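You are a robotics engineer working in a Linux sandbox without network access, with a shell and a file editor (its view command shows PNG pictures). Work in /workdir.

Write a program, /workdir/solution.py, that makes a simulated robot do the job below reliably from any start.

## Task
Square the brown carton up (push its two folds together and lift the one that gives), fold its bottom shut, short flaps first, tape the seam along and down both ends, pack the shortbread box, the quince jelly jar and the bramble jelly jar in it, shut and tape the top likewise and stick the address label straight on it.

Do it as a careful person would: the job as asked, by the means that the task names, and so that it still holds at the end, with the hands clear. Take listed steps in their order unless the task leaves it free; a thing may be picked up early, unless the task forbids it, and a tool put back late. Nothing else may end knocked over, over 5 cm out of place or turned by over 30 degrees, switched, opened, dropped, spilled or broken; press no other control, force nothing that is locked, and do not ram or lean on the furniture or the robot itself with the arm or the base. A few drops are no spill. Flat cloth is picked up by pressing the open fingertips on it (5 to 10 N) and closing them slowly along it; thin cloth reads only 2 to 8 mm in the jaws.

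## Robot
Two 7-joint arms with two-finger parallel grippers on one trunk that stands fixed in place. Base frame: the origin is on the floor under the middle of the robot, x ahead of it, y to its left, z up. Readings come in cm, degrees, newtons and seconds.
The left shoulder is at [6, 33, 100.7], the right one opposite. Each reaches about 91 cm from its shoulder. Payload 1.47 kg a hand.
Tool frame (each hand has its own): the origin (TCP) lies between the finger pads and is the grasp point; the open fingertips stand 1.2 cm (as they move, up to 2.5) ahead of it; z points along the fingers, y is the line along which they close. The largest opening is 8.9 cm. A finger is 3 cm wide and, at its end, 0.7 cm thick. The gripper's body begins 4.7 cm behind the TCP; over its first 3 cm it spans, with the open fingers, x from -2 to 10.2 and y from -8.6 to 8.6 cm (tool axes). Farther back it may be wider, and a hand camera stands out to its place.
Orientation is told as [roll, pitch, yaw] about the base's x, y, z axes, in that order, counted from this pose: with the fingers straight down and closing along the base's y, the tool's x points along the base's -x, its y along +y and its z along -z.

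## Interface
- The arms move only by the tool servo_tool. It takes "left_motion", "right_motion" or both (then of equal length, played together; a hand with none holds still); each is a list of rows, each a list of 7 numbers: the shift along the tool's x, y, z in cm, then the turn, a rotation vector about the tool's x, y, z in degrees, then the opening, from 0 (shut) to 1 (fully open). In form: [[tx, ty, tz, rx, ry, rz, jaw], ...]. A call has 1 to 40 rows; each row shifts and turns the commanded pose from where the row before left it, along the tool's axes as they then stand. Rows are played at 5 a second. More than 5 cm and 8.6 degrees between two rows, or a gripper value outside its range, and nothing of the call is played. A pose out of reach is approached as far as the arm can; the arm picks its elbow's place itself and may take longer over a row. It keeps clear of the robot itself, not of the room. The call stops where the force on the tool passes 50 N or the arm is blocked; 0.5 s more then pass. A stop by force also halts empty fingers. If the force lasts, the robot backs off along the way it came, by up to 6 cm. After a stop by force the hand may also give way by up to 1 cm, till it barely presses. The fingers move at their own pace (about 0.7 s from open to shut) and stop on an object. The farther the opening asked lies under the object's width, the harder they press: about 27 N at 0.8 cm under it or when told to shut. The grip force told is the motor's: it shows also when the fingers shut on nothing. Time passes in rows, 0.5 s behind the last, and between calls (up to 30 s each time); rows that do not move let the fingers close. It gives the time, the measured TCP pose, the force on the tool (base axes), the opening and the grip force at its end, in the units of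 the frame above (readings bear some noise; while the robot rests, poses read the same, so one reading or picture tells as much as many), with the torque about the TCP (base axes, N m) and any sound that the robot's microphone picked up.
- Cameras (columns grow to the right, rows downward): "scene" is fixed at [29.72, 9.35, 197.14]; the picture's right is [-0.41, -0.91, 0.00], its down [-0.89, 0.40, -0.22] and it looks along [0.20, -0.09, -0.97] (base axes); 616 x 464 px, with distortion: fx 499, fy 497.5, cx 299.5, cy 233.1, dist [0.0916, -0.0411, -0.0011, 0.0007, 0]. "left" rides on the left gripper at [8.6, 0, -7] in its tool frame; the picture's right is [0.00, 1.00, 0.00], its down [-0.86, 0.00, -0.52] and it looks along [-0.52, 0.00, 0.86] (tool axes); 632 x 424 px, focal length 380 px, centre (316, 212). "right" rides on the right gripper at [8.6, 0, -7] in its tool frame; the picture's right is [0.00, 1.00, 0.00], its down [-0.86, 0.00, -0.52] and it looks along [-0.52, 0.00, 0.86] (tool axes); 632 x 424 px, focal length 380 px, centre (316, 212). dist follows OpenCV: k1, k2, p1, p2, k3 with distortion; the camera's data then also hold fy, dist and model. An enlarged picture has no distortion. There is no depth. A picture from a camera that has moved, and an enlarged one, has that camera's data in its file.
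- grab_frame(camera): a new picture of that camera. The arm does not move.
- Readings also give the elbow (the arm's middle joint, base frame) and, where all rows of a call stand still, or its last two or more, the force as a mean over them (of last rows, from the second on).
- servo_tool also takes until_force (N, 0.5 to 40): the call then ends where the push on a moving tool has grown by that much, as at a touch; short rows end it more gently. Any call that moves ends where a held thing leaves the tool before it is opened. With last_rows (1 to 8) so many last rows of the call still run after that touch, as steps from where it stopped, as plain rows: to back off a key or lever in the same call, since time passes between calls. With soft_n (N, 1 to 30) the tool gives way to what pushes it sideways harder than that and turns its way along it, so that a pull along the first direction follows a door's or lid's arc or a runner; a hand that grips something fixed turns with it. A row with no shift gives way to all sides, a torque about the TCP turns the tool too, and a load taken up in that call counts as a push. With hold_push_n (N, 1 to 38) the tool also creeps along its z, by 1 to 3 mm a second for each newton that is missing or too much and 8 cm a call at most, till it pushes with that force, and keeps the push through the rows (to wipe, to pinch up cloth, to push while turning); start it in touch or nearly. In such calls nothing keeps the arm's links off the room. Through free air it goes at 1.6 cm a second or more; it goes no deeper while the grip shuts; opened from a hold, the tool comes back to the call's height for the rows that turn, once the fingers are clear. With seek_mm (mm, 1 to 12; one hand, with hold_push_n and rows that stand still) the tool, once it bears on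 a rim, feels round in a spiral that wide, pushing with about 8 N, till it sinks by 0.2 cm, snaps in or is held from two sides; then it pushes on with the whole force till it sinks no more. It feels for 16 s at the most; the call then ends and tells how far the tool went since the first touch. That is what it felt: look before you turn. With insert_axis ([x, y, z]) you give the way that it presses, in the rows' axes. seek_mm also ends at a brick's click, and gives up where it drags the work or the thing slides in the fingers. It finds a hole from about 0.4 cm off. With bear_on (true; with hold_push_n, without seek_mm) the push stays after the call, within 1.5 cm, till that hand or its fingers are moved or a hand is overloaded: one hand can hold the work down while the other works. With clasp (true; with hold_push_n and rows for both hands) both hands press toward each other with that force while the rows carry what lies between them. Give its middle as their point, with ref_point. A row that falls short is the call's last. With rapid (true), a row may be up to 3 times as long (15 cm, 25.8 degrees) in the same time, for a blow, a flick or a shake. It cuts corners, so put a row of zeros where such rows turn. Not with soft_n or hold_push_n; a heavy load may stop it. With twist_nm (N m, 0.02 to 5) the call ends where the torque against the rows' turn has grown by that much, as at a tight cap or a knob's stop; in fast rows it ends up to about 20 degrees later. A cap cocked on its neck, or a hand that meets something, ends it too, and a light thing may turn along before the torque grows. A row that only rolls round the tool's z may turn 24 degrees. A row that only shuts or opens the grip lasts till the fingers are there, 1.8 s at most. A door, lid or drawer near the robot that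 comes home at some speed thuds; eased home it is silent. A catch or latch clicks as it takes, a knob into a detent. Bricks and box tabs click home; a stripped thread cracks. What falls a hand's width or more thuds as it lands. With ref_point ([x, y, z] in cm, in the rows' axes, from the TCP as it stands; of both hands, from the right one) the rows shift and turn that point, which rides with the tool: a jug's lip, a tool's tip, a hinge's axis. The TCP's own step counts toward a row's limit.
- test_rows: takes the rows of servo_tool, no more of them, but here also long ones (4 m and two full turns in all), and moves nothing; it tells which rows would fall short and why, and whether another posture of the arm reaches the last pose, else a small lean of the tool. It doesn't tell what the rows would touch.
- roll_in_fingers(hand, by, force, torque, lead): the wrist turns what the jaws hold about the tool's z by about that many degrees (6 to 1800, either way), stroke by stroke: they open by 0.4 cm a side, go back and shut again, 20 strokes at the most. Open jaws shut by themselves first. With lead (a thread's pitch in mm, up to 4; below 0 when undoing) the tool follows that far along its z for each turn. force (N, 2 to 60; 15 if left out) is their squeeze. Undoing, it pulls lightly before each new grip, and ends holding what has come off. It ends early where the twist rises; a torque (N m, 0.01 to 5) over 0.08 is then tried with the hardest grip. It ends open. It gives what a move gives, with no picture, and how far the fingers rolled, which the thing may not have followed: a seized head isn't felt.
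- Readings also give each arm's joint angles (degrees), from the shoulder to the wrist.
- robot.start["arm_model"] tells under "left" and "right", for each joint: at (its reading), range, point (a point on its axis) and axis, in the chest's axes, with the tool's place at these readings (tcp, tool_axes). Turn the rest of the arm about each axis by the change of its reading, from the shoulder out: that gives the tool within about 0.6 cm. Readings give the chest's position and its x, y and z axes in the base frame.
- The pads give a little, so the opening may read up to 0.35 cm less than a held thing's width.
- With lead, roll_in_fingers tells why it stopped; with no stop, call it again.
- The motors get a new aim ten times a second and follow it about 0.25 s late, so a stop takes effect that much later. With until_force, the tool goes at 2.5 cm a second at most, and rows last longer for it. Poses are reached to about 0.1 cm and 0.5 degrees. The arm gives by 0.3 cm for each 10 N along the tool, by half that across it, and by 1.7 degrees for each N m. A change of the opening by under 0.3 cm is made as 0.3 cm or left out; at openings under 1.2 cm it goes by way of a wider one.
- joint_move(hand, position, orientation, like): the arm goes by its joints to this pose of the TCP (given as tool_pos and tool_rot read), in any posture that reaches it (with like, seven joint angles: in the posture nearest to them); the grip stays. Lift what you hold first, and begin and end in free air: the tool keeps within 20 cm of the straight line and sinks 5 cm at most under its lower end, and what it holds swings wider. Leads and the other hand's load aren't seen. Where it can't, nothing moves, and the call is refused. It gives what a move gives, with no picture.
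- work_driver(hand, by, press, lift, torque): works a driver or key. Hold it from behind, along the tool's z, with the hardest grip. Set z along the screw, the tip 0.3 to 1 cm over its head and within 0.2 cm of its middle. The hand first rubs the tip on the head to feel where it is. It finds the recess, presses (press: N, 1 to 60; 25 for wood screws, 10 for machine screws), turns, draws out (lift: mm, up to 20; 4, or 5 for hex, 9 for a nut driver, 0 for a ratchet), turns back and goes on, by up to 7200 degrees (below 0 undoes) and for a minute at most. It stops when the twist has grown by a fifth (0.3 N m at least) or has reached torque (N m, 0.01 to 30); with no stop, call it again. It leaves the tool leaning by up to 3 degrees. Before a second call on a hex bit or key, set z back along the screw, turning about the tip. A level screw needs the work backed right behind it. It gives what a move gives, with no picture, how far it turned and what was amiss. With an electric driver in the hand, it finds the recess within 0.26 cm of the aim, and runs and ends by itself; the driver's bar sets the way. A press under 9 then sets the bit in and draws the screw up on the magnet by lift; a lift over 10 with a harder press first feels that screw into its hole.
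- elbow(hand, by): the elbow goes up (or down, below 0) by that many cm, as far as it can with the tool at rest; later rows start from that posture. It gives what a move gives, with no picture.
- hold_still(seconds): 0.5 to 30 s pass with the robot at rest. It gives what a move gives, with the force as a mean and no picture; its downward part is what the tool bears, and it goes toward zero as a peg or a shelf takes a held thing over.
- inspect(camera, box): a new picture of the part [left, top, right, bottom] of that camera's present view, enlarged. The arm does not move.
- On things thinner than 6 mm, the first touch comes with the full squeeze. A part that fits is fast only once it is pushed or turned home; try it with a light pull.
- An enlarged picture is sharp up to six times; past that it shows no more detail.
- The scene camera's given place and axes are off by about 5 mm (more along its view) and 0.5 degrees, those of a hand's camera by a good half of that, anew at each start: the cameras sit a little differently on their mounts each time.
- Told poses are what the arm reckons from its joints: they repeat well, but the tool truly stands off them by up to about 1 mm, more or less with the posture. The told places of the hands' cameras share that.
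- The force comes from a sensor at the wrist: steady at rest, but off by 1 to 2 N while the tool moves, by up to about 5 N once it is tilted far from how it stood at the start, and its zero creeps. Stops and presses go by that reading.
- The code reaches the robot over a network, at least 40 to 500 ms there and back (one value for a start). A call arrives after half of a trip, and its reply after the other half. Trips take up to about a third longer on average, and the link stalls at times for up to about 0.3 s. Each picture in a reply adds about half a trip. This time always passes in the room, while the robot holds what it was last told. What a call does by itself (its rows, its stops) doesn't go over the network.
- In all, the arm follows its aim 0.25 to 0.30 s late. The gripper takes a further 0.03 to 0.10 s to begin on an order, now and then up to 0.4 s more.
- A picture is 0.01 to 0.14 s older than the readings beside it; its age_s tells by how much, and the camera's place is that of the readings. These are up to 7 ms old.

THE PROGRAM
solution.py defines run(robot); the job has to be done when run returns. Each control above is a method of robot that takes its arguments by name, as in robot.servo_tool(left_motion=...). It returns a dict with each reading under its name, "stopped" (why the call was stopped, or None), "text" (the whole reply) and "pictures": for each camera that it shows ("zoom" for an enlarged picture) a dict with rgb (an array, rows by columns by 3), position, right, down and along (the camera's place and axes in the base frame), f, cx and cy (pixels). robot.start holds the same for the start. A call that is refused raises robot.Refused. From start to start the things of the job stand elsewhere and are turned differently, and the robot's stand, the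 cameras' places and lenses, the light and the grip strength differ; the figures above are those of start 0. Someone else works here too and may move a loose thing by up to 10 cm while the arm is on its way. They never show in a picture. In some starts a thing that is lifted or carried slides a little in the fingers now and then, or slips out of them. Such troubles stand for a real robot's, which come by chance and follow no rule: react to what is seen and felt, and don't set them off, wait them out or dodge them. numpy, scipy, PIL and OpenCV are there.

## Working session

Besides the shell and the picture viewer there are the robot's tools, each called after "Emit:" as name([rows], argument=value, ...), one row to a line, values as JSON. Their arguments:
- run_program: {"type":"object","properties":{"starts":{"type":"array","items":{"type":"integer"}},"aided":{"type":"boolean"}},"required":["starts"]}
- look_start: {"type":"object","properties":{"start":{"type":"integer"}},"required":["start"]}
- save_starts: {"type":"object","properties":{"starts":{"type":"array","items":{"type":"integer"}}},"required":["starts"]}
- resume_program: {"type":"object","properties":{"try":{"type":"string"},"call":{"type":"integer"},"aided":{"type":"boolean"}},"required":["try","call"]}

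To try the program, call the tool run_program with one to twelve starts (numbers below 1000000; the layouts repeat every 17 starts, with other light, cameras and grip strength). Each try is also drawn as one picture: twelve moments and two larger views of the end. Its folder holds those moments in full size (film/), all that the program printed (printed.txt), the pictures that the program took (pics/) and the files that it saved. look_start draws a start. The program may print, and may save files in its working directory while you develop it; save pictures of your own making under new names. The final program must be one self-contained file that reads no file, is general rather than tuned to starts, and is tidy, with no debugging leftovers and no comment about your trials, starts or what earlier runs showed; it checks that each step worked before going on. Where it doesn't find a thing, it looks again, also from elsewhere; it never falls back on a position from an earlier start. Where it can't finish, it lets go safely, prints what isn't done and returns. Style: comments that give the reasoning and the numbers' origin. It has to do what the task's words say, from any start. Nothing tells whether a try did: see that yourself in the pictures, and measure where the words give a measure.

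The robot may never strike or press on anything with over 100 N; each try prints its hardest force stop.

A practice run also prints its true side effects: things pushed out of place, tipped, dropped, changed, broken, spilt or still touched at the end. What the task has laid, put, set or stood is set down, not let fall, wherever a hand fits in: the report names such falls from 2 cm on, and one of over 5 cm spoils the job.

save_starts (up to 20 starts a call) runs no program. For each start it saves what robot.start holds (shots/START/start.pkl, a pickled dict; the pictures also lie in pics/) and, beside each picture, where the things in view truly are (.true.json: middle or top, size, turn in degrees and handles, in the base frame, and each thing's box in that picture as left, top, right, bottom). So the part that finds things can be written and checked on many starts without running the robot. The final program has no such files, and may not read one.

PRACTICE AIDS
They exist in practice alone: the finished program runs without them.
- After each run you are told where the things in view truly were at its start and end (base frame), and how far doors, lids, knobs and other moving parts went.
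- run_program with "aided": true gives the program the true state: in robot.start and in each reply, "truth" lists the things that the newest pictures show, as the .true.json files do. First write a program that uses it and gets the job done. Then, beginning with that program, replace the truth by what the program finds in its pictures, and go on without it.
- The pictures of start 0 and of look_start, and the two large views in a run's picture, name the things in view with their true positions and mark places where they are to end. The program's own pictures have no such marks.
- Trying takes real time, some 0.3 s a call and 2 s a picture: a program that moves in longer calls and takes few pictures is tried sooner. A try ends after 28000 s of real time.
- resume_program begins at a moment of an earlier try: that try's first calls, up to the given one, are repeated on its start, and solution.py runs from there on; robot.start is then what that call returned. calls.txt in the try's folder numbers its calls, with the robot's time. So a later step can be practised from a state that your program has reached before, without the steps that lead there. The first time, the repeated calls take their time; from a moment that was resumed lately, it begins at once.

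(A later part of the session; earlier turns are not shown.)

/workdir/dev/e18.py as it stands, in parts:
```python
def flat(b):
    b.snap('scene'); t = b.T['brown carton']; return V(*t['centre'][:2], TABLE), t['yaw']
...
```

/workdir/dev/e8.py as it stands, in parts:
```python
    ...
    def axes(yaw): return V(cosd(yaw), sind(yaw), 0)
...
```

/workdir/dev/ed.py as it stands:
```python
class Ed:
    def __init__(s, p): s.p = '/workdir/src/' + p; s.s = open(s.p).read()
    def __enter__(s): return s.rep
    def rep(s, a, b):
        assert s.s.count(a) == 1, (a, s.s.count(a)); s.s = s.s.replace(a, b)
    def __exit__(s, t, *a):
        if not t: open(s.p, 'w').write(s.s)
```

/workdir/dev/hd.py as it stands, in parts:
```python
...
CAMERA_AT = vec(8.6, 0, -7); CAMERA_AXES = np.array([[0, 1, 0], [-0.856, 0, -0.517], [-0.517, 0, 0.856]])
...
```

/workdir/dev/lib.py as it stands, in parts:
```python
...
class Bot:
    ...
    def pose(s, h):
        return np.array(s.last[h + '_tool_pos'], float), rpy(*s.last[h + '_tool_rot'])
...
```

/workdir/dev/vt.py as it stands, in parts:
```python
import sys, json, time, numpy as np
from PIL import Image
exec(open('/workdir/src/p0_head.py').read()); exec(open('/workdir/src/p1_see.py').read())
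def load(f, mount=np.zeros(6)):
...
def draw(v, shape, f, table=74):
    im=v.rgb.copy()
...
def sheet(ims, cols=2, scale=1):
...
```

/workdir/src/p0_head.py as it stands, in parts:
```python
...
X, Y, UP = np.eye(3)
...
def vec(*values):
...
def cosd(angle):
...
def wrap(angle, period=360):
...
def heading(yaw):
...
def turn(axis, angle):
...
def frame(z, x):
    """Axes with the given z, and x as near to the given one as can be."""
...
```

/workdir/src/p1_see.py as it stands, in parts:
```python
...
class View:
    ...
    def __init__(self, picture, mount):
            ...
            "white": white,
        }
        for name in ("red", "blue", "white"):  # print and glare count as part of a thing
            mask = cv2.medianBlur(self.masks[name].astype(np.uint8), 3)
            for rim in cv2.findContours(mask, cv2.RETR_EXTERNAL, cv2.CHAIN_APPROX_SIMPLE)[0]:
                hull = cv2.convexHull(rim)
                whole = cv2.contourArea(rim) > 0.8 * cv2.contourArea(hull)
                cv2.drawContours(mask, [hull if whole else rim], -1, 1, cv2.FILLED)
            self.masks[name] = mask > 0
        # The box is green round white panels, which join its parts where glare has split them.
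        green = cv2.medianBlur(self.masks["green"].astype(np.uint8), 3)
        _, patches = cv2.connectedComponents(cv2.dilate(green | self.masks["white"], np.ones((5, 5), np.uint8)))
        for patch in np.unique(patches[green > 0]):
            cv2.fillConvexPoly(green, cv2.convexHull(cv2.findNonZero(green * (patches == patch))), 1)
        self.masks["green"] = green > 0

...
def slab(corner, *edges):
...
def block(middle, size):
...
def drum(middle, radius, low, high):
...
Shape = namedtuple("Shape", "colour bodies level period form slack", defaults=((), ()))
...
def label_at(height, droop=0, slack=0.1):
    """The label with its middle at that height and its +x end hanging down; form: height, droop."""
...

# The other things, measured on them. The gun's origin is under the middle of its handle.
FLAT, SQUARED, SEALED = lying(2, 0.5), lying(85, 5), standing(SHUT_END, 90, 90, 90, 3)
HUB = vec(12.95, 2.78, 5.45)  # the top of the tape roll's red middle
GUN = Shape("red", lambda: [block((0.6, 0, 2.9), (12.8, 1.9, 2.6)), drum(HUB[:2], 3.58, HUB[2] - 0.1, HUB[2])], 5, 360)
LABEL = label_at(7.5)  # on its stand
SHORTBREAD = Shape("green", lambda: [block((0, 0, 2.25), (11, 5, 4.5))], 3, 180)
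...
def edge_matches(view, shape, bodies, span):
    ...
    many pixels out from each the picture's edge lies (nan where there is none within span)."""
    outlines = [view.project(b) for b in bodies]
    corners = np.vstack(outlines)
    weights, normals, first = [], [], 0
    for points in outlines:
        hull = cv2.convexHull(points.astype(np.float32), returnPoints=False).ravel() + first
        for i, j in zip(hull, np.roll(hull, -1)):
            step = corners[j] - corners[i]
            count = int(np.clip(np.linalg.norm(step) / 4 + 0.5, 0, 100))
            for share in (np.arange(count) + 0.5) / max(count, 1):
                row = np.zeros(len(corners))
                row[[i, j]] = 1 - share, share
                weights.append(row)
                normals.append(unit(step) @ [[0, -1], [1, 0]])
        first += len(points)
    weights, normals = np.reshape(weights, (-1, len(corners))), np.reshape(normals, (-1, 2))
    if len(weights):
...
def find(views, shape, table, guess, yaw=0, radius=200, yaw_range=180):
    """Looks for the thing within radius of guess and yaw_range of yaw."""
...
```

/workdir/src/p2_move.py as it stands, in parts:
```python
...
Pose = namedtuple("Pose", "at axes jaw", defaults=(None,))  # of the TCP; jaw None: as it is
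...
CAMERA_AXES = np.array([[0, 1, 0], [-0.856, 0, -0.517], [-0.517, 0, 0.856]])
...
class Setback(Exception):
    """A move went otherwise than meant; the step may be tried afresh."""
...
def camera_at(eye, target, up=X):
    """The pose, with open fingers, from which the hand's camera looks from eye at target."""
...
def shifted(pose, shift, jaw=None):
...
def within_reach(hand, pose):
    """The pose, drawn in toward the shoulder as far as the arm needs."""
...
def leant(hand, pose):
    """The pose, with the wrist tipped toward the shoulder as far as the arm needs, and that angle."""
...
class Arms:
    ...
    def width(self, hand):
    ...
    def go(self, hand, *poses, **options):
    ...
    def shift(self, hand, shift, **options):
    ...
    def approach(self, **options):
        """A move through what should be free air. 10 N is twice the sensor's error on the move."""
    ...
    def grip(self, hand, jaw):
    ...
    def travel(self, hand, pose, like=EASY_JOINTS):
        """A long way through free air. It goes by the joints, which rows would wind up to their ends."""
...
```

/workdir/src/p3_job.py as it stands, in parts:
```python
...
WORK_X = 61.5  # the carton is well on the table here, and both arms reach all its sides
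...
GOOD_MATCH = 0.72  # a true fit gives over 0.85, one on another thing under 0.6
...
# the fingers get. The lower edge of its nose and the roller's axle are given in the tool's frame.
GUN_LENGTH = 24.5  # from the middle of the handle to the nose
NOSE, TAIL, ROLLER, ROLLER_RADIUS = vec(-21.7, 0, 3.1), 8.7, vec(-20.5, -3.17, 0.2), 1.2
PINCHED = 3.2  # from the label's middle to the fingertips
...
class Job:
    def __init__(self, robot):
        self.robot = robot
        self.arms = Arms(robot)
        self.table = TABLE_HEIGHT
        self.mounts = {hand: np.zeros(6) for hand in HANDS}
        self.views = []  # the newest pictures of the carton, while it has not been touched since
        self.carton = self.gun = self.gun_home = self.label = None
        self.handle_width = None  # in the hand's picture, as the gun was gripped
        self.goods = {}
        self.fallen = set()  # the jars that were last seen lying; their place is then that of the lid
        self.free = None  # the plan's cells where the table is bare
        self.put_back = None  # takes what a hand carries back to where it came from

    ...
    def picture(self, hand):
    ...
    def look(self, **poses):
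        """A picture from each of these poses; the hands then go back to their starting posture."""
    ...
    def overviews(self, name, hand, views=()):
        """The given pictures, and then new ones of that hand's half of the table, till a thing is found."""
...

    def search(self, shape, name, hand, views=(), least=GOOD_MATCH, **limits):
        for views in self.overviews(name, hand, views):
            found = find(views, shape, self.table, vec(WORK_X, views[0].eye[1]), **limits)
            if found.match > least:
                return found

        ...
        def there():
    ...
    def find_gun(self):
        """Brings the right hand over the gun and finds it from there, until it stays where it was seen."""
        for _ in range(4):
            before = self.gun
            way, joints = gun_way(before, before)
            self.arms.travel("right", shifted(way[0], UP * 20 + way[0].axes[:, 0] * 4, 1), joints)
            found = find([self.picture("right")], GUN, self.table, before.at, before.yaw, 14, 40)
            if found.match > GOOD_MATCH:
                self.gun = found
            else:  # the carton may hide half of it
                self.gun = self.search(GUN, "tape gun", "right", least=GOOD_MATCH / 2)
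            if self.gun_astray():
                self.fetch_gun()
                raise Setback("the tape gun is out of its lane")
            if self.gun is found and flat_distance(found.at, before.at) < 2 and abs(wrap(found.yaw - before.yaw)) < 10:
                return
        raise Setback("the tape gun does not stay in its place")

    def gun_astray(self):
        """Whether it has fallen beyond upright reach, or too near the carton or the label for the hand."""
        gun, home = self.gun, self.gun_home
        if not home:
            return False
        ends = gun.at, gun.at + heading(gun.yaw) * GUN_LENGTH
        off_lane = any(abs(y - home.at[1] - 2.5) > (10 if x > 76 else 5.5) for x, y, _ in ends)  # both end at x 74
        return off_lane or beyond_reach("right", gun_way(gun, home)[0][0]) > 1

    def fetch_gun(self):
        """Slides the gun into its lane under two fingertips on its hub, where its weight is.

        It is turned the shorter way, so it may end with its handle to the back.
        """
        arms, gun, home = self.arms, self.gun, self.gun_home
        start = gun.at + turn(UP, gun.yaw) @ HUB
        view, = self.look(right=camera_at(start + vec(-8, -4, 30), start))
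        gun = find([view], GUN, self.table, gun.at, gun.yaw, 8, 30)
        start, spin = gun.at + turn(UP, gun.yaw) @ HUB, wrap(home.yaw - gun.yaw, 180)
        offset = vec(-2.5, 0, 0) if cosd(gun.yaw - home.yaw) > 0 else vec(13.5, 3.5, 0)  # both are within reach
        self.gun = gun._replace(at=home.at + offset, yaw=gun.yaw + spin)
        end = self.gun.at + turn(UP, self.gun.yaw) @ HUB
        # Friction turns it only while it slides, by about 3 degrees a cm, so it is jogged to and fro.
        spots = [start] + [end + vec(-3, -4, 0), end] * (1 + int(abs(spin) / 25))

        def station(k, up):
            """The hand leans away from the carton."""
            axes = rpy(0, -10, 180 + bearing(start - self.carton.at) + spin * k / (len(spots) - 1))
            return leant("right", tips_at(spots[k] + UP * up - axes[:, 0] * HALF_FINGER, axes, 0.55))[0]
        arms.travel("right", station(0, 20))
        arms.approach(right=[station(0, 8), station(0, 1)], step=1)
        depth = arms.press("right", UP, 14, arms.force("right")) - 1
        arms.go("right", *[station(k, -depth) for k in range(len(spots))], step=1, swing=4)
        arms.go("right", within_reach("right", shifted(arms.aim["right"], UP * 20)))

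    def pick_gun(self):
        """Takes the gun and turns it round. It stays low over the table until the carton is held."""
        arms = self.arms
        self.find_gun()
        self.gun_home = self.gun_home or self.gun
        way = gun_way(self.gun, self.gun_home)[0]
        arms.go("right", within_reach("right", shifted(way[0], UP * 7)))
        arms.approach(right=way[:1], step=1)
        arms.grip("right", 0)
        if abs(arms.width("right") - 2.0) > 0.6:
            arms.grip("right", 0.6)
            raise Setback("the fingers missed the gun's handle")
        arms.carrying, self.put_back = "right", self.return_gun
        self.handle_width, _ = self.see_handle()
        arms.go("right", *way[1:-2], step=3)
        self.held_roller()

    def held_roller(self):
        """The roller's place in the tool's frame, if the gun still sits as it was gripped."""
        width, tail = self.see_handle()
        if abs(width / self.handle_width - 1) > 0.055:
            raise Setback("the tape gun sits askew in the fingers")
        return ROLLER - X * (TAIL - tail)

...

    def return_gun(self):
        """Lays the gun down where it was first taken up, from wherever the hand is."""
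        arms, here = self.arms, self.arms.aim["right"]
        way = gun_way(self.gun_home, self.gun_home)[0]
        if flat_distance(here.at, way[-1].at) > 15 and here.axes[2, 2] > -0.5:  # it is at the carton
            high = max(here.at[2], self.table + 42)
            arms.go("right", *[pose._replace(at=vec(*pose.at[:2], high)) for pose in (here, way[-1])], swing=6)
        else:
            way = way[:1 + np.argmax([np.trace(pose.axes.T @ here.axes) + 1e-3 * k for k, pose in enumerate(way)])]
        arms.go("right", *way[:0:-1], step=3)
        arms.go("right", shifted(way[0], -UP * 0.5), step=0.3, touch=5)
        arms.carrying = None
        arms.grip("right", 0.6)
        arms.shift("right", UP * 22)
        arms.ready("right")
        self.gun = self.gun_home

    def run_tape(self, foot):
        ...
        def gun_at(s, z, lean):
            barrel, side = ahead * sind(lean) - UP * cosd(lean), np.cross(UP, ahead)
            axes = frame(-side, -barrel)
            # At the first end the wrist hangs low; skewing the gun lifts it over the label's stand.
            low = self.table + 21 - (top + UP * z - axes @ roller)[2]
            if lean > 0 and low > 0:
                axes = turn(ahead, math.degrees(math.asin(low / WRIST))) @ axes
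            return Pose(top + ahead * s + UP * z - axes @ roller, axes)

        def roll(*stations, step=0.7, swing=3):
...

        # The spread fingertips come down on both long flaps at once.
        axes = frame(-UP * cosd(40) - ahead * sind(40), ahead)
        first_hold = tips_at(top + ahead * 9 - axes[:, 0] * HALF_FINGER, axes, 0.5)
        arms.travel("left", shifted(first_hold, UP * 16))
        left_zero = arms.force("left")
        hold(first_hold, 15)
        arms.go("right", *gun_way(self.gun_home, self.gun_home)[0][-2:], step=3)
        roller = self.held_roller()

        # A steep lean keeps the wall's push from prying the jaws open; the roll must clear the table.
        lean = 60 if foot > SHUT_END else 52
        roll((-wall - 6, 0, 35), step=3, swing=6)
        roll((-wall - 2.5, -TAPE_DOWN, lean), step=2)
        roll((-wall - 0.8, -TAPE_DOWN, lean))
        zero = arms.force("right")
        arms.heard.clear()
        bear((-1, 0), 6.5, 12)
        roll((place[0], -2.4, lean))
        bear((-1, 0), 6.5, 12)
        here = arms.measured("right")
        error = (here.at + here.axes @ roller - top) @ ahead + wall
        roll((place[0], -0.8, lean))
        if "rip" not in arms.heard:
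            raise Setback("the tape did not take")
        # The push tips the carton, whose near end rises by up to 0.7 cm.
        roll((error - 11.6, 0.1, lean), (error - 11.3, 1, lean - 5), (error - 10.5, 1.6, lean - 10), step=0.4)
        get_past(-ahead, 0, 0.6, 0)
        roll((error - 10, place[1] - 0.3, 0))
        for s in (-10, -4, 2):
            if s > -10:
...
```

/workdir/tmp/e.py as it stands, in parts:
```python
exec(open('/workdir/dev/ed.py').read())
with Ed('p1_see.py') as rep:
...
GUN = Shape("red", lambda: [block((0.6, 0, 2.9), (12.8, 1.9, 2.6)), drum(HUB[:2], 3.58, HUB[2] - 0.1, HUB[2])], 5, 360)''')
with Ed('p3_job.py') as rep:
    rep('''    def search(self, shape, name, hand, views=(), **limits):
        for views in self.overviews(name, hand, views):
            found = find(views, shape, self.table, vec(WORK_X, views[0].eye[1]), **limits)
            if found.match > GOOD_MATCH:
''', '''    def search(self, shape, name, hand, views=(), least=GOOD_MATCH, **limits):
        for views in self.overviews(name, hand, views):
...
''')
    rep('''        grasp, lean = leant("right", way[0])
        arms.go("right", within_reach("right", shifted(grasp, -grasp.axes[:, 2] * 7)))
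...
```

View /workdir/tmp/m.png

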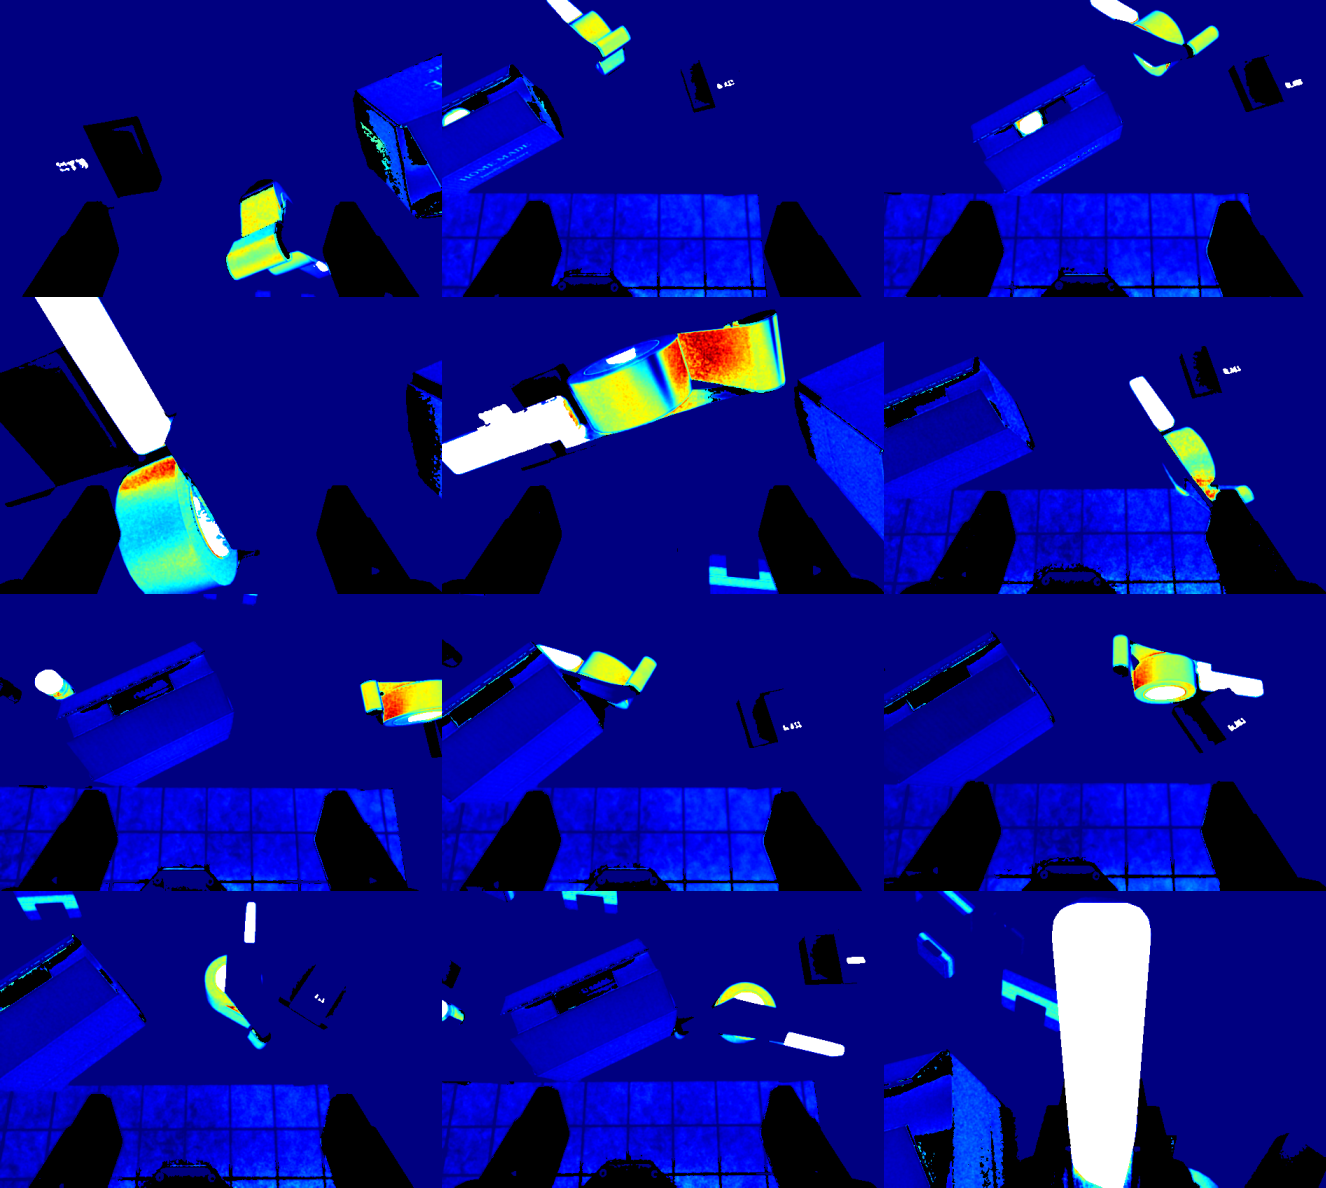

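```bash
cd /workdir; python - <<'E'
exec(open('/workdir/dev/ed.py').read())
with Ed('p1_see.py') as rep:
    rep('''            self.masks[name] = mask > 0
''','''            self.masks[name] = mask > 0
        self.masks["gun"] = self.masks["red"] | ((red - blue > 1.15) & ~dark)  # its handle, hub and orange tape
''')
    rep('''# The other things, measured on them. The gun's origin is under the middle of its handle.
''','''def gun_stance(roll, pitch, height):
    """The gun rolled about its length and with its nose raised, its origin under the middle of its
    tape roll, which is that high; form: roll, pitch, height."""
    def bodies(roll, pitch, height):
        parts = (block((-12.2, -2.8, 0), (12.8, 1.9, 2.6)), drum((0, 0), 5.35, -2.45, 2.45),  # handle and roll
                 drum((10.5, -6.0), 1.2, -2.45, 2.45), slab(vec(4.1, 3.4, -2.4), vec(7.3, -8.6, 0), UP * 4.8, X / 50))
        return [part @ (turn(Y, -pitch) @ turn(X, roll)).T + UP * height for part in parts]
    return Shape("gun", bodies, height, 360, (roll, pitch, height), (4, 6, 0.3))


# The other things, measured on them. The gun's origin is under the middle of its handle.
''')
    rep('''LABEL = label_at(7.5)''','''# After a fall it may lie flat, or stand on its roll with tail or nose down, or on its back.
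GUN_STANCES = gun_stance(0, 0, 2.9), gun_stance(-90, 22, 5.35), gun_stance(-90, -50, 5.35), gun_stance(90, 7, 5.9)
LABEL = label_at(7.5)''')
E
cat > dev/eg.py <<'E'
exec(open('/workdir/dev/vt.py').read())
F=['091_start123/v476_right','091_start123/v478_right','091_start123/v484_right','068_start2/v297_right','076_start2/v158_right','085_start27/v183_right','085_start33/v191_right','085_start18/v179_right','085_start30/v196_right','085_start24/v183_right','085_start31/v199_right','091_start117/v169_right']
import os,glob
if len(sys.argv)>1: F=sys.argv[1:]
ims=[]
for f in F:
    if not os.path.exists('/workdir/runs/'+f+'.png'): continue
    v=load('/workdir/runs/'+f); t=time.time()
    r=[find([v],s,74,vec(68,v.eye[1]),radius=40) for s in GUN_STANCES]; k=np.argmax([x.match for x in r])
    print(f,[round(x.match,2) for x in r],k,r[k].at[:2].round(1),round(r[k].yaw),r[k].form.round(1),round(time.time()-t,1), 'red',round(find([v],GUN,74,vec(68,v.eye[1])).match,2))
    ims.append(draw(v,GUN_STANCES[k],r[k]))
sheet(ims,3,0.7)
E
python dev/eg.py
```

```text
091_start123/v476_right [np.float64(0.21), np.float64(0.39), np.float64(0.23), np.float64(0.19)] 1 [ 79.7 -21.4] 182 [-94.4  25.2   5.4] 2.2 red 0.0
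091_start123/v478_right [np.float64(0.17), np.float64(0.34), np.float64(0.2), np.float64(0.17)] 1 [ 79.  -17.3] -141 [-92.3  20.    5.3] 2.1 red 0.0
091_start123/v484_right [np.float64(0.12), np.float64(0.2), np.float64(0.08), np.float64(0.12)] 1 [ 79.  -17.7] -141 [-88.9  21.1   5.1] 2.1 red 0.05
068_start2/v297_right [np.float64(0.38), np.float64(0.14), 0.0, np.float64(0.54)] 3 [ 72.8 -28.3] 24 [87.1 -3.   5.9] 2.7 red 0.2
076_start2/v158_right [np.float64(0.21), np.float64(0.34), 0.0, np.float64(0.37)] 3 [ 66.7 -38.9] 123 [83.1 10.7  6.1] 2.5 red 0.39
085_start27/v183_right [np.float64(0.17), np.float64(0.32), np.float64(0.2), np.float64(0.23)] 1 [ 56.  -28.1] -158 [-90.   21.8   5.2] 2.1 red 0.11
085_start33/v191_right [np.float64(0.25), np.float64(0.4), np.float64(0.24), np.float64(0.34)] 1 [ 66.2 -50. ] 99 [-99.2   7.3   5.3] 2.0 red 0.1
085_start18/v179_right [np.float64(0.18), np.float64(0.29), np.float64(0.19), np.float64(0.17)] 1 [70.2 -5. ] -119 [-92.1  21.3   5.2] 2.0 red 0.07
085_start30/v196_right [np.float64(0.5), np.float64(0.62), np.float64(0.41), np.float64(0.33)] 1 [ 70.2 -25.9] 89 [-91.7  15.7   5.3] 3.0 red 0.22
085_start24/v183_right [np.float64(0.09), np.float64(0.16), np.float64(0.18), np.float64(0.11)] 2 [ 64.3 -16.1] 11 [-93.4 -51.4   5.3] 2.4 red 0.04
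085_start31/v199_right [0.0, np.float64(0.06), 0.0, np.float64(0.07)] 3 [ 62.8 -36.7] 52 [93.   0.5  5.9] 2.4 red 0.08<string>:213: RuntimeWarning: invalid value encountered in divide
```

View /workdir/tmp/m.png

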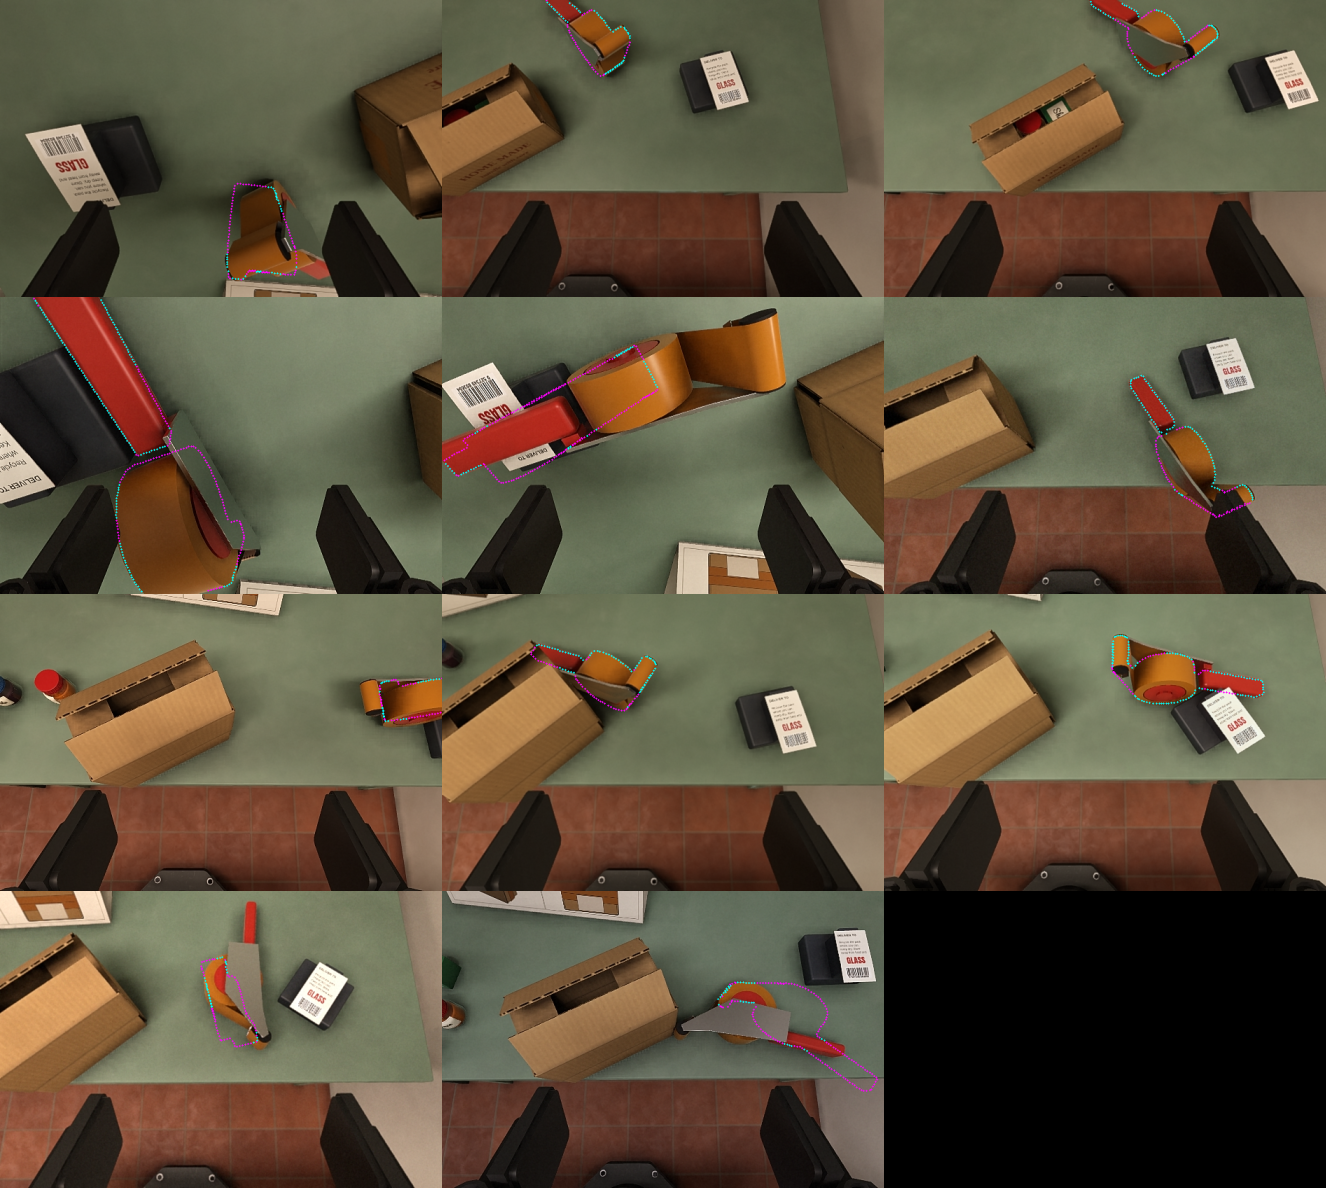

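```bash
cd /workdir; python - <<'E'
exec(open('/workdir/dev/ed.py').read())
with Ed('p1_see.py') as rep:
    rep('''    def bodies(roll, pitch, height):
        parts = (block((-12.2, -2.8, 0), (12.8, 1.9, 2.6)), drum((0, 0), 5.35, -2.45, 2.45),  # handle and roll
                 drum((10.5, -6.0), 1.2, -2.45, 2.45), slab(vec(4.1, 3.4, -2.4), vec(7.3, -8.6, 0), UP * 4.8, X / 50))
        return [part @ (turn(Y, -pitch) @ turn(X, roll)).T + UP * height for part in parts]
    return Shape("gun", bodies, height, 360, (roll, pitch, height), (4, 6, 0.3))
''','''    parts = (block((-12.2, -2.8, 0), (12.8, 1.9, 2.6)), drum((0, 0), 5.35, -2.45, 2.45),  # handle and roll
             drum((10.5, -6.0), 1.2, -2.45, 2.45),  # the roller, and the tape that runs to it
             slab(vec(4.1, 3.4, -2.4), vec(7.3, -8.6, 0), UP * 4.8, X * 0.02))

    def bodies(roll, pitch, height):
        return [part @ (turn(Y, -pitch) @ turn(X, roll)).T + UP * height for part in parts]
    return Shape("gun", bodies, height, 360, (roll, pitch, height), (4, 8, 0.3))
''')
    rep('''# After a fall it may lie flat, or stand on its roll with tail or nose down, or on its back.
GUN_STANCES = gun_stance(0, 0, 2.9), gun_stance(-90, 22, 5.35), gun_stance(-90, -50, 5.35), gun_stance(90, 7, 5.9)
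''','''# After a fall it lies flat or stands on either edge, with its tail on the table or on another thing.
GUN_STANCES = [gun_stance(*form) for form in ((0, 0, 2.9), (-90, 22, 5.35), (-90, 0, 5.35), (90, 7, 5.9), (90, -20, 6.1))]
''')
    rep('''            count = int(np.clip(np.linalg.norm(step) / 4 + 0.5, 0, 100))''','''            count = int(np.clip(np.linalg.norm(step) / 4 + 0.5, 0, 100))''')
with Ed('p3_job.py') as rep:
    rep('''        self.handle_width = None  # in the hand's picture, as the gun was gripped
''','''        self.handle = None  # how the gun's handle lay in the fingers when it was gripped
''')
    rep('''            else:  # the carton may hide half of it
                self.gun = self.search(GUN, "tape gun", "right", least=GOOD_MATCH / 2)
''','''            else:
                self.search_gun()
''')
    rep('''    def search(self, shape, name, hand, views=(), least=GOOD_MATCH, **limits):
        for views in self.overviews(name, hand, views):
            found = find(views, shape, self.table, vec(WORK_X, views[0].eye[1]), **limits)
            if found.match > least:
''','''    def search(self, shape, name, hand, views=(), **limits):
        for views in self.overviews(name, hand, views):
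            found = find(views, shape, self.table, vec(WORK_X, views[0].eye[1]), **limits)
            if found.match > GOOD_MATCH:
''')
    rep('''    def gun_astray(self):
''','''    def search_gun(self):
        """Finds the gun however it has fallen, first from afar and then from near, and has it lie flat.

        Its steel plate hides a part of it from most sides, so even a true fit matches poorly.
        """
        def best(views, guess, radius):
            return max((find(views, stance, self.table, guess, radius=radius) for stance in GUN_STANCES),
                       key=lambda found: found.match)
        for views in self.overviews("tape gun", "right"):
            gun = best(views, vec(WORK_X + 8, views[0].eye[1]), 40)
            if gun.match > 0.15:
                views = [self.look(right=camera_at(gun.at + vec(-9, y, 38), gun.at + UP * 5))[0] for y in (-9, 7)]
                gun = best(views, gun.at, 12)
                if gun.match > 0.3:
                    break
        if abs(gun.form[0]) > 45:
            self.lay_gun_flat(gun)
        else:
            self.gun = gun._replace(at=gun.at - turn(UP, gun.yaw)[:, :2] @ HUB[:2])

    def lane_place(self, yaw):
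        """Where a gun at that yaw is brought. It is turned the shorter way, so its handle may end at the back."""
        home = self.gun_home or self.gun
        offset = vec(-2.5, 0, 0) if cosd(yaw - home.yaw) > 0 else vec(13.5, 3.5, 0)  # both are within reach
        return home._replace(at=home.at + offset, yaw=yaw + wrap(home.yaw - yaw, 180))

    def lay_gun_flat(self, gun):
        """Takes a gun that stands on its edge by its roll, and sets it down in its lane, tilted onto its plate.

        It topples from a tilt of 25 degrees on; its pitch then becomes a turn.
        """
        arms, (roll, pitch, height) = self.arms, gun.form
        side, held, tilt = np.sign(roll), UP * (height + 3), 38
        place = self.lane_place(gun.yaw + side * pitch)
        yaw = place.yaw - side * pitch
        plate = heading(yaw + side * 90)
        edge = place.at + turn(UP, place.yaw)[:, :2] @ HUB[:2] - plate * height  # what it topples about
        grasp, lean = leant("right", Pose(gun.at + held, frame(-UP, -heading(gun.yaw)), 1))  # the camera over the handle
        tipped = turn(np.cross(UP, plate), tilt)
        end = Pose(edge + tipped @ (held - plate * 2.5), tipped @ turn(UP, yaw - gun.yaw) @ grasp.axes)

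        def lay():
            way = [pose._replace(at=vec(*pose.at[:2], grasp.at[2] + 9)) for pose in (arms.aim["right"], end)]
            arms.go("right", *[within_reach("right", pose) for pose in (*way, shifted(end, UP * 3))], step=2, swing=6)
            arms.go("right", shifted(end, -UP * 2), step=0.4, touch=4)
            arms.carrying, self.gun = None, place
            arms.grip("right", 0.8)
            arms.shift("right", -end.axes[:, 2] * 7, step=1)
            arms.go("right", within_reach("right", shifted(arms.aim["right"], UP * 16)))
        arms.travel("right", shifted(grasp, UP * 22))
        arms.go("right", within_reach("right", shifted(grasp, -grasp.axes[:, 2] * 10)))
        arms.approach(right=[grasp], step=1)
        arms.grip("right", 0)
        if abs(arms.width("right") - 5.4) > 1:
            arms.grip("right", 1)
            raise Setback("the fingers missed the tape roll")
        arms.carrying, self.put_back = "right", lay
        lay()

    def gun_astray(self):
''')
    rep('''        """Slides the gun into its lane under two fingertips on its hub, where its weight is.

        It is turned the shorter way, so it may end with its handle to the back.
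        """
        arms, gun, home = self.arms, self.gun, self.gun_home
''','''        """Slides the gun into its lane under two fingertips on its hub, where its weight is."""
        arms, gun = self.arms, self.gun
''')
    rep('''        start, spin = gun.at + turn(UP, gun.yaw) @ HUB, wrap(home.yaw - gun.yaw, 180)
        offset = vec(-2.5, 0, 0) if cosd(gun.yaw - home.yaw) > 0 else vec(13.5, 3.5, 0)  # both are within reach
        self.gun = gun._replace(at=home.at + offset, yaw=gun.yaw + spin)
        end = self.gun.at + turn(UP, self.gun.yaw) @ HUB
''','''        self.gun = self.lane_place(gun.yaw)
        start, end = (place.at + turn(UP, place.yaw) @ HUB for place in (gun, self.gun))
        spin = self.gun.yaw - gun.yaw
''')
    rep('''        self.handle_width, _ = self.see_handle()
        arms.go("right", *way[1:-2], step=3)
        self.held_roller()
''','''        self.handle = self.see_handle()
        arms.go("right", *way[1:-2], step=3)
        self.held_gun()
''')
    s=open('/workdir/src/p3_job.py').read()
    old=s[s.index('    def held_roller(self):'):s.index('    def return_gun(self):')]
    rep(old,'''    def held_gun(self):
        """How the gun sits in the fingers: the tool's axes in the gun's, and the roller's place.

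        It is nose heavy and may swivel; the hand can make up for a few degrees of that.
        """
        slope, depth, tail = self.see_handle()
        swivel, sunk = slope - self.handle[0], depth - self.handle[1]
        if not -7.5 < swivel < 3 or abs(sunk) > 0.9:
            raise Setback("the tape gun sits askew in the fingers")
        return turn(Y, swivel if abs(swivel) > 1.5 else 0), ROLLER - X * (TAIL - tail)  # less is within the error

    def see_handle(self):
        """The held handle's slope and depth in the tool's frame, and the place of its tail along x.

        Its width in each row of the picture tells how far away it is there.
        """
        view = self.picture("right")
        _, patches = cv2.connectedComponents(view.masks["red"].astype(np.uint8))
        widths = (view.masks["red"] & (patches == patches[int(view.centre[1]), int(view.centre[0])])).sum(1)
        rays = CAMERA_AXES[2] + CAMERA_AXES[1] * (np.arange(len(widths))[:, None] - view.centre[1]) / view.focal
        top = min(np.argmax(widths > 30), 200)
        rows = np.arange(top + 70, 300)  # between its rounded tail and the fingers
        x, _, z = (CAMERA_AT + rays[rows] * HANDLE_WIDTH * view.focal / np.maximum(1, widths[rows, None])).T
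        slope, depth = np.polyfit(x, z, 1)
        if np.std(z - slope * x) > 0.1:
            raise Setback("the gun's handle is not in the fingers as it should be")
        tail = CAMERA_AT + rays[top] * (1.2 - CAMERA_AT[2]) / rays[top, 2]  # its lower edge is 1.2 ahead of the TCP
        return math.degrees(math.atan(slope)), depth, tail[0] if top else TAIL

''')
    rep('''            return Pose(top + ahead * s + UP * z - axes @ roller, axes)
''','''            return Pose(top + ahead * s + UP * z - axes @ roller, axes @ swivel)
''')
    rep('''        roller = self.held_roller()
''','''        swivel, roller = self.held_gun()
''')
    rep('''        error = (here.at + here.axes @ roller - top) @ ahead + wall
''','''        error = (here.at + here.axes @ swivel.T @ roller - top) @ ahead + wall
''')
    rep('''GUN_LENGTH = 24.5  # from the middle of the handle to the nose
''','''GUN_LENGTH, HANDLE_WIDTH = 24.5, 1.9  # the length from the middle of the handle to the nose
''')
    rep('''        grasp, lean = leant("right"''','''        grasp, _ = leant("right"''')
E
src/mk from=091:123:6; src/lg 091:123 465 476 | cut -c1-200
```

```text
091_start123 call 438
465 [1027] pick_gun:1460 R 65.9,-26.3,84.2 F 0,0,0 w5.3
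466 [1030] pick_gun:1461 R 66.0,-26.3,77.1 F -0,0,0 w5.3
467 [1032] pick_gun:1462 R 66.0,-26.3,77.1 F -1,0,0 w2.2
468 PIC v468_right see_handle:1481
   HANDLE [140.9, 8.7] [-6.5, 1.7, 0.2, 2.8, 0.0, 0.2]
469 [1040] pick_gun:1468 R 70.0,-20.4,98.3 F 0,0,-4 w2.2
470 PIC v470_right see_handle:1481
   HANDLE [142.1, 8.7] [-6.6, 1.8, 0.2, 2.7, -0.0, 0.2]
471 [1042] run_tape:1552 L 55.0,31.1,106.0 F -0,-0,0 w8.8 stopped (right hand): the held thing left the tool
!!  Dropped the right hand lost what it held ['action:1657', 'run_tape:1552', 'travel:593', 'note:496']
472 [1043] withdraw:839 R 66.5,-21.1,101.9 F 0,0,0 w0.0
473 [1046] withdraw:844 R 55.0,-31.0,106.0 F 0,0,0 w0.0
474 [1051] find_gun:1406 R 61.9,-26.6,97.1 F -0,0,0 w0.0
475 [1052] find_gun:1406 R 61.9,-26.6,97.1 F 0,0,0 w8.9
476 PIC v476_right find_gun:1407
   FIT red lv5.0 [] -> [58.0, -34.0] -19.4 [] m0.00
```

Emit:
resume_program(try="091_start123", call=473, aided=true)

```text
start 123: the program ran to its end; ended at 1627 s after 283 calls; force stops 0; side effects: none; picture: runs/092_start123/film.png
truly, at the start (base frame, cm): shortbread box middle [66.1, 31.8, 76.2], turned 108.0 degrees; brown carton inside top [57.2, 10.7, 80.3], turned -94.0 degrees; quince jelly jar middle [80.0, 28.0, 77.0], turned -91.0 degrees; bramble jelly jar middle [63.0, 46.3, 77.0], turned 30.0 degrees; address label middle [70.8, -40.8, 81.5], turned -74.0 degrees; brown carton back bottom flap middle [52.6, -1.0, 75.0], turned to 0.0 degrees (shut 90.0, open 0.0); brown carton back wall middle [60.3, -1.6, 75.0], turned to 178.0 degrees (shut 90.0, open 0.0); brown carton front bottom flap middle [53.5, 11.0, 74.2], turned to 0.0 degrees (shut 90.0, open 0.0); brown carton back top flap middle [67.9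, -2.1, 75.0], turned to 0.0 degrees (shut 90.0, open 0.0); brown carton left bottom flap middle [54.3, 15.4, 74.8], turned to 0.0 degrees (shut 90.0, open 0.0); brown carton left wall middle [61.5, 14.9, 74.8], turned to 2.0 degrees (shut 90.0, open 0.0); brown carton front top flap middle [68.8, 9.8, 74.2], turned to 0.0 degrees (shut 90.0, open 0.0); brown carton left top flap middle [68.7, 14.3, 74.8], turned to 0.0 degrees (shut 90.0, open 0.0); red tape gun middle [71.9, -23.8, 76.9], turned 5.0 degrees
truly, at the end (base frame, cm): brown carton middle [67.9, 4.8, 78.7], turned -90.0 degrees; address label middle [58.7, 4.5, 83.5], turned 0.0 degrees; brown carton left top flap middle [61.7, 12.4, 82.9], turned to 89.8 degrees (shut 90.0, open 0.0); brown carton left wall middle [61.7, 15.5, 78.7], turned to 89.6 degrees (shut 90.0, open 0.0); brown carton back top flap middle [58.6, 4.8, 83.3], turned to 90.1 degrees (shut 90.0, open 0.0); label stand middle [73.4, -40.1, 77.7], turned -74.0 degrees; red tape gun middle [71.8, -23.7, 76.9], turned 5.0 degrees; brown carton front top flap middle [64.8, 4.8, 83.3], turned to 90.1 degrees (shut 90.0, open 0.0); brown carton right top flap middle [61.7, -2.8, 82.9], turned to 89.8 degrees (shut 90.0, open 0.0); brown carton right wall middle [61.7, -5.9, 78.7], turned to 89.6 degrees (shut 90.0, open 0.0); brown carton back wall middle [55.5, 4.8, 78.7], turned to 90.4 degrees (shut 90.0, open 0.0)
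truly, parts that move: brown carton back bottom flap turns from 90 (shut) to 0 (open) degrees: 0 at the start, 0 to 91.4 on the way, 90 at the end; brown carton back wall turns from 90 (shut) to 0 (open) degrees: 178 at the start, 45 to 178 on the way, 90.4 at the end; brown carton front bottom flap turns from 90 (shut) to 0 (open) degrees: 0 at the start, 0 to 90.5 on the way, 90 at the end; brown carton back top flap turns from 90 (shut) to 0 (open) degrees: 0 at the start, -2.3 to 90.5 on the way, 90.1 at the end; brown carton left bottom flap turns from 90 (shut) to 0 (open) degrees: 0 at the start, 0 to 114.5 on the way, 89.6 at the end; brown carton left wall turns from 90 (shut) to 0 (open) degrees: 2 at the start, 2 to 135 on the way, 89.6 at the end; brown carton front top flap turns from 90 (shut) to 0 (open) degrees: 0 at the start, -0.6 to 91.8 on the way, 90.1 at the end; brown carton left top flap turns from 90 (shut) to 0 (open) degrees: 0 at the start, -3.3 to 114 on the way, 89.8 at the end
The carton is packed, taped and labelled.
```

```bash
cd /workdir; grep -v "FIT card" runs/092_start123/log.txt | sed -e 's/ j [-0-9,]*//' | awk '/search_gun/{f=1} f' | head -70 | cut -c1-150; ls runs/092_start123/v*.png | head -20
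```

```text
445 [1066] search_gun:1445 R 69.1,-23.6,101.3 F 0,0,0 w8.9
446 PIC v446_right search_gun:1445
447 [1068] search_gun:1445 R 55.0,-31.1,106.0 F 0,0,0 w8.9
448 [1070] search_gun:1445 R 69.1,-12.8,101.2 F 0,0,0 w8.9
449 PIC v449_right search_gun:1445
450 [1072] search_gun:1445 R 55.0,-31.0,106.1 F 0,0,0 w8.9
   FIT gun lv2.9 [0.0, 0.0, 3.0] -> [79.92, -18.7] -148.2 [-1.6, 7.8, 2.7] m0.18
   FIT gun lv5.3 [-90.0, 22.0, 5.0] -> [79.02, -17.65] -141.3 [-91.0, 21.6, 5.2] m0.45
   FIT gun lv5.3 [-90.0, 0.0, 5.0] -> [79.02, -17.65] -141.3 [-90.9, 21.6, 5.2] m0.45
   FIT gun lv5.9 [90.0, 7.0, 6.0] -> [79.05, -18.0] -140.2 [93.6, 3.0, 5.2] m0.26
   FIT gun lv6.1 [90.0, -20.0, 6.0] -> [78.96, -18.22] -138.7 [94.7, -0.5, 5.4] m0.27
451 [1080] lay_gun_flat:1483 R 73.9,-18.7,104.3 F -0,-0,0 w8.9
452 [1081] lay_gun_flat:1484 R 77.2,-18.1,92.0 F -0,-0,0 w8.9
453 [1086] lay_gun_flat:1485 R 79.0,-17.7,82.6 F -2,-0,6 w8.9
454 [1087] lay_gun_flat:1486 R 79.1,-17.6,82.6 F -0,0,5 w5.8
455 [1091] lay:1477 R 64.5,-28.6,84.9 F 0,-0,-4 w5.8
456 [1094] lay:1478 R 64.6,-28.6,82.0 F 0,-0,-2 w5.8 stopped in row 10 (right hand): the force on the tool changed by as much as was asked; the comman
457 [1095] lay:1480 R 64.5,-28.6,82.1 F 0,1,0 w7.2
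458 [1097] lay:1481 R 61.4,-25.1,87.0 F -0,-0,1 w7.2
459 [1099] lay:1482 R 61.4,-25.0,103.1 F -0,0,-0 w7.2
460 [1101] find_gun:1421 R 72.3,-23.4,97.1 F 0,-0,0 w7.2
461 [1102] find_gun:1421 R 72.3,-23.5,97.1 F 0,0,0 w8.8
462 PIC v462_right find_gun:1422
   FIT red lv5.0 [] -> [73.68, -17.62] -167.5 [] m0.92
463 [1106] fetch_gun:1506 R 52.7,-25.7,98.5 F 0,0,0 w8.8
464 PIC v464_right fetch_gun:1506
465 [1108] fetch_gun:1506 R 55.0,-31.0,106.0 F -0,0,0 w8.8
   FIT red lv5.0 [] -> [73.54, -17.52] -167.0 [] m0.94
466 [1111] fetch_gun:1518 R 61.6,-22.1,102.0 F -0,-0,0 w8.8
467 [1112] fetch_gun:1518 R 61.5,-22.1,102.0 F -0,0,0 w4.8
468 [1121] fetch_gun:1519 R 61.5,-22.0,83.0 F 0,0,0 w4.8
469 [1122] fetch_gun:1520 R 61.5,-22.0,82.5 F 0,0,0 w4.8
470 [1122] fetch_gun:1520 R 61.5,-22.0,82.1 F -0,0,0 w4.8
471 [1123] fetch_gun:1520 R 61.6,-22.0,81.9 F -3,0,8 w4.9
472 [1124] fetch_gun:1520 R 61.6,-22.0,81.9 F -3,1,14 w5.0
473 [1128] fetch_gun:1521 R 63.8,-25.9,81.9 F -4,-3,15 w5.0
474 [1129] fetch_gun:1522 R 63.6,-25.7,101.0 F 0,0,-0 w4.8
!!  Setback the tape gun is out of its lane ['attempt:834', 'gun_is_home:1722', 'find_gun:1429']
475 [1132] withdraw:859 R 55.0,-31.1,106.0 F 0,-0,0 w4.8
476 [1133] find_gun:1421 R 72.3,-23.4,97.1 F 0,0,0 w4.8
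477 [1135] find_gun:1421 R 72.3,-23.5,97.1 F 0,-0,0 w8.8
478 PIC v478_right find_gun:1422
   FIT red lv5.0 [] -> [76.36, -23.19] -175.3 [] m0.93
479 [1137] gun_is_home:1723 R 55.0,-31.0,106.0 F -0,-0,0 w8.8
480 [1139] find_gun:1421 R 72.4,-23.8,97.0 F -0,-0,0 w8.8
481 PIC v481_right find_gun:1422
   FIT red lv5.0 [] -> [76.39, -23.19] -175.2 [] m0.93
482 [1141] pick_gun:1530 R 73.7,-23.5,84.4 F 0,0,1 w5.4
483 [1145] pick_gun:1531 R 73.6,-23.5,77.2 F 0,0,0 w5.3
484 [1146] pick_gun:1532 R 73.6,-23.5,77.2 F -1,-0,0 w2.2
485 PIC v485_right see_handle:1557
   HANDLE [1.55, -2.05, 8.7] [-6.7, 1.8, 0.3, 2.7, 0.1, 0.3]
486 [1151] pick_gun:1538 R 69.9,-20.4,98.4 F 0,0,-4 w2.2
487 PIC v487_right see_handle:1557
   HANDLE [-0.7, -2.16, 8.7] [-6.8, 1.8, 0.7, 2.5, 0.0, 0.2]
488 [1160] return_gun:1579 R 65.7,-25.9,78.3 F 1,1,-2 w2.2
489 [1162] return_gun:1580 R 65.6,-26.2,77.2 F -0,0,0 w2.2 stopped in row 6 (right hand): the force on the tool changed by as much as was asked; the c
490 [1163] return_gun:1582 R 65.6,-26.1,77.2 F 0,0,0 w5.3
491 [1165] return_gun:1583 R 65.7,-26.0,99.3 F 0,-0,0 w5.3
492 [1169] return_gun:1584 R 55.0,-31.0,106.0 F 0,0,1 w5.3
493 [1173] find_gun:1421 R 61.5,-26.4,97.1 F 0,0,0 w5.3
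494 [1175] find_gun:1421 R 61.5,-26.4,97.1 F 0,-0,0 w8.9
495 PIC v495_right find_gun:1422
   FIT red lv5.0 [] -> [63.01, -26.38] 4.6 [] m1.00
496 [1180] gun_is_home:1723 R 55.0,-31.0,106.1 F 0,0,0 w8.9
497 [1182] see_carton:776 L 43.7,17.4,109.7 F 0,-0,0 w8.8
498 [1183] see_carton:776 L 43.8,17.4,109.7 F 0,-0,0 w8.8
499 PIC v499_left see_carton:776
500 [1185] see_carton:776 L 55.0,31.0,106.1 F 0,-0,0 w8.8
501 [1187] see_carton:776 R 43.7,-8.9,109.7 F 0,-0,0 w8.9
runs/092_start123/v441_right.png
runs/092_start123/v443_right.png
runs/092_start123/v446_right.png
runs/092_start123/v449_right.png
runs/092_start123/v462_right.png
runs/092_start123/v464_right.png
runs/092_start123/v478_right.png
runs/092_start123/v481_right.png
runs/092_start123/v485_right.png
runs/092_start123/v487_right.png
runs/092_start123/v495_right.png
runs/092_start123/v499_left.png
runs/092_start123/v502_right.png
runs/092_start123/v513_left.png
runs/092_start123/v517_right.png
runs/092_start123/v520_left.png
runs/092_start123/v523_right.png
runs/092_start123/v534_left.png
runs/092_start123/v538_right.png
runs/092_start123/v541_right.png
```

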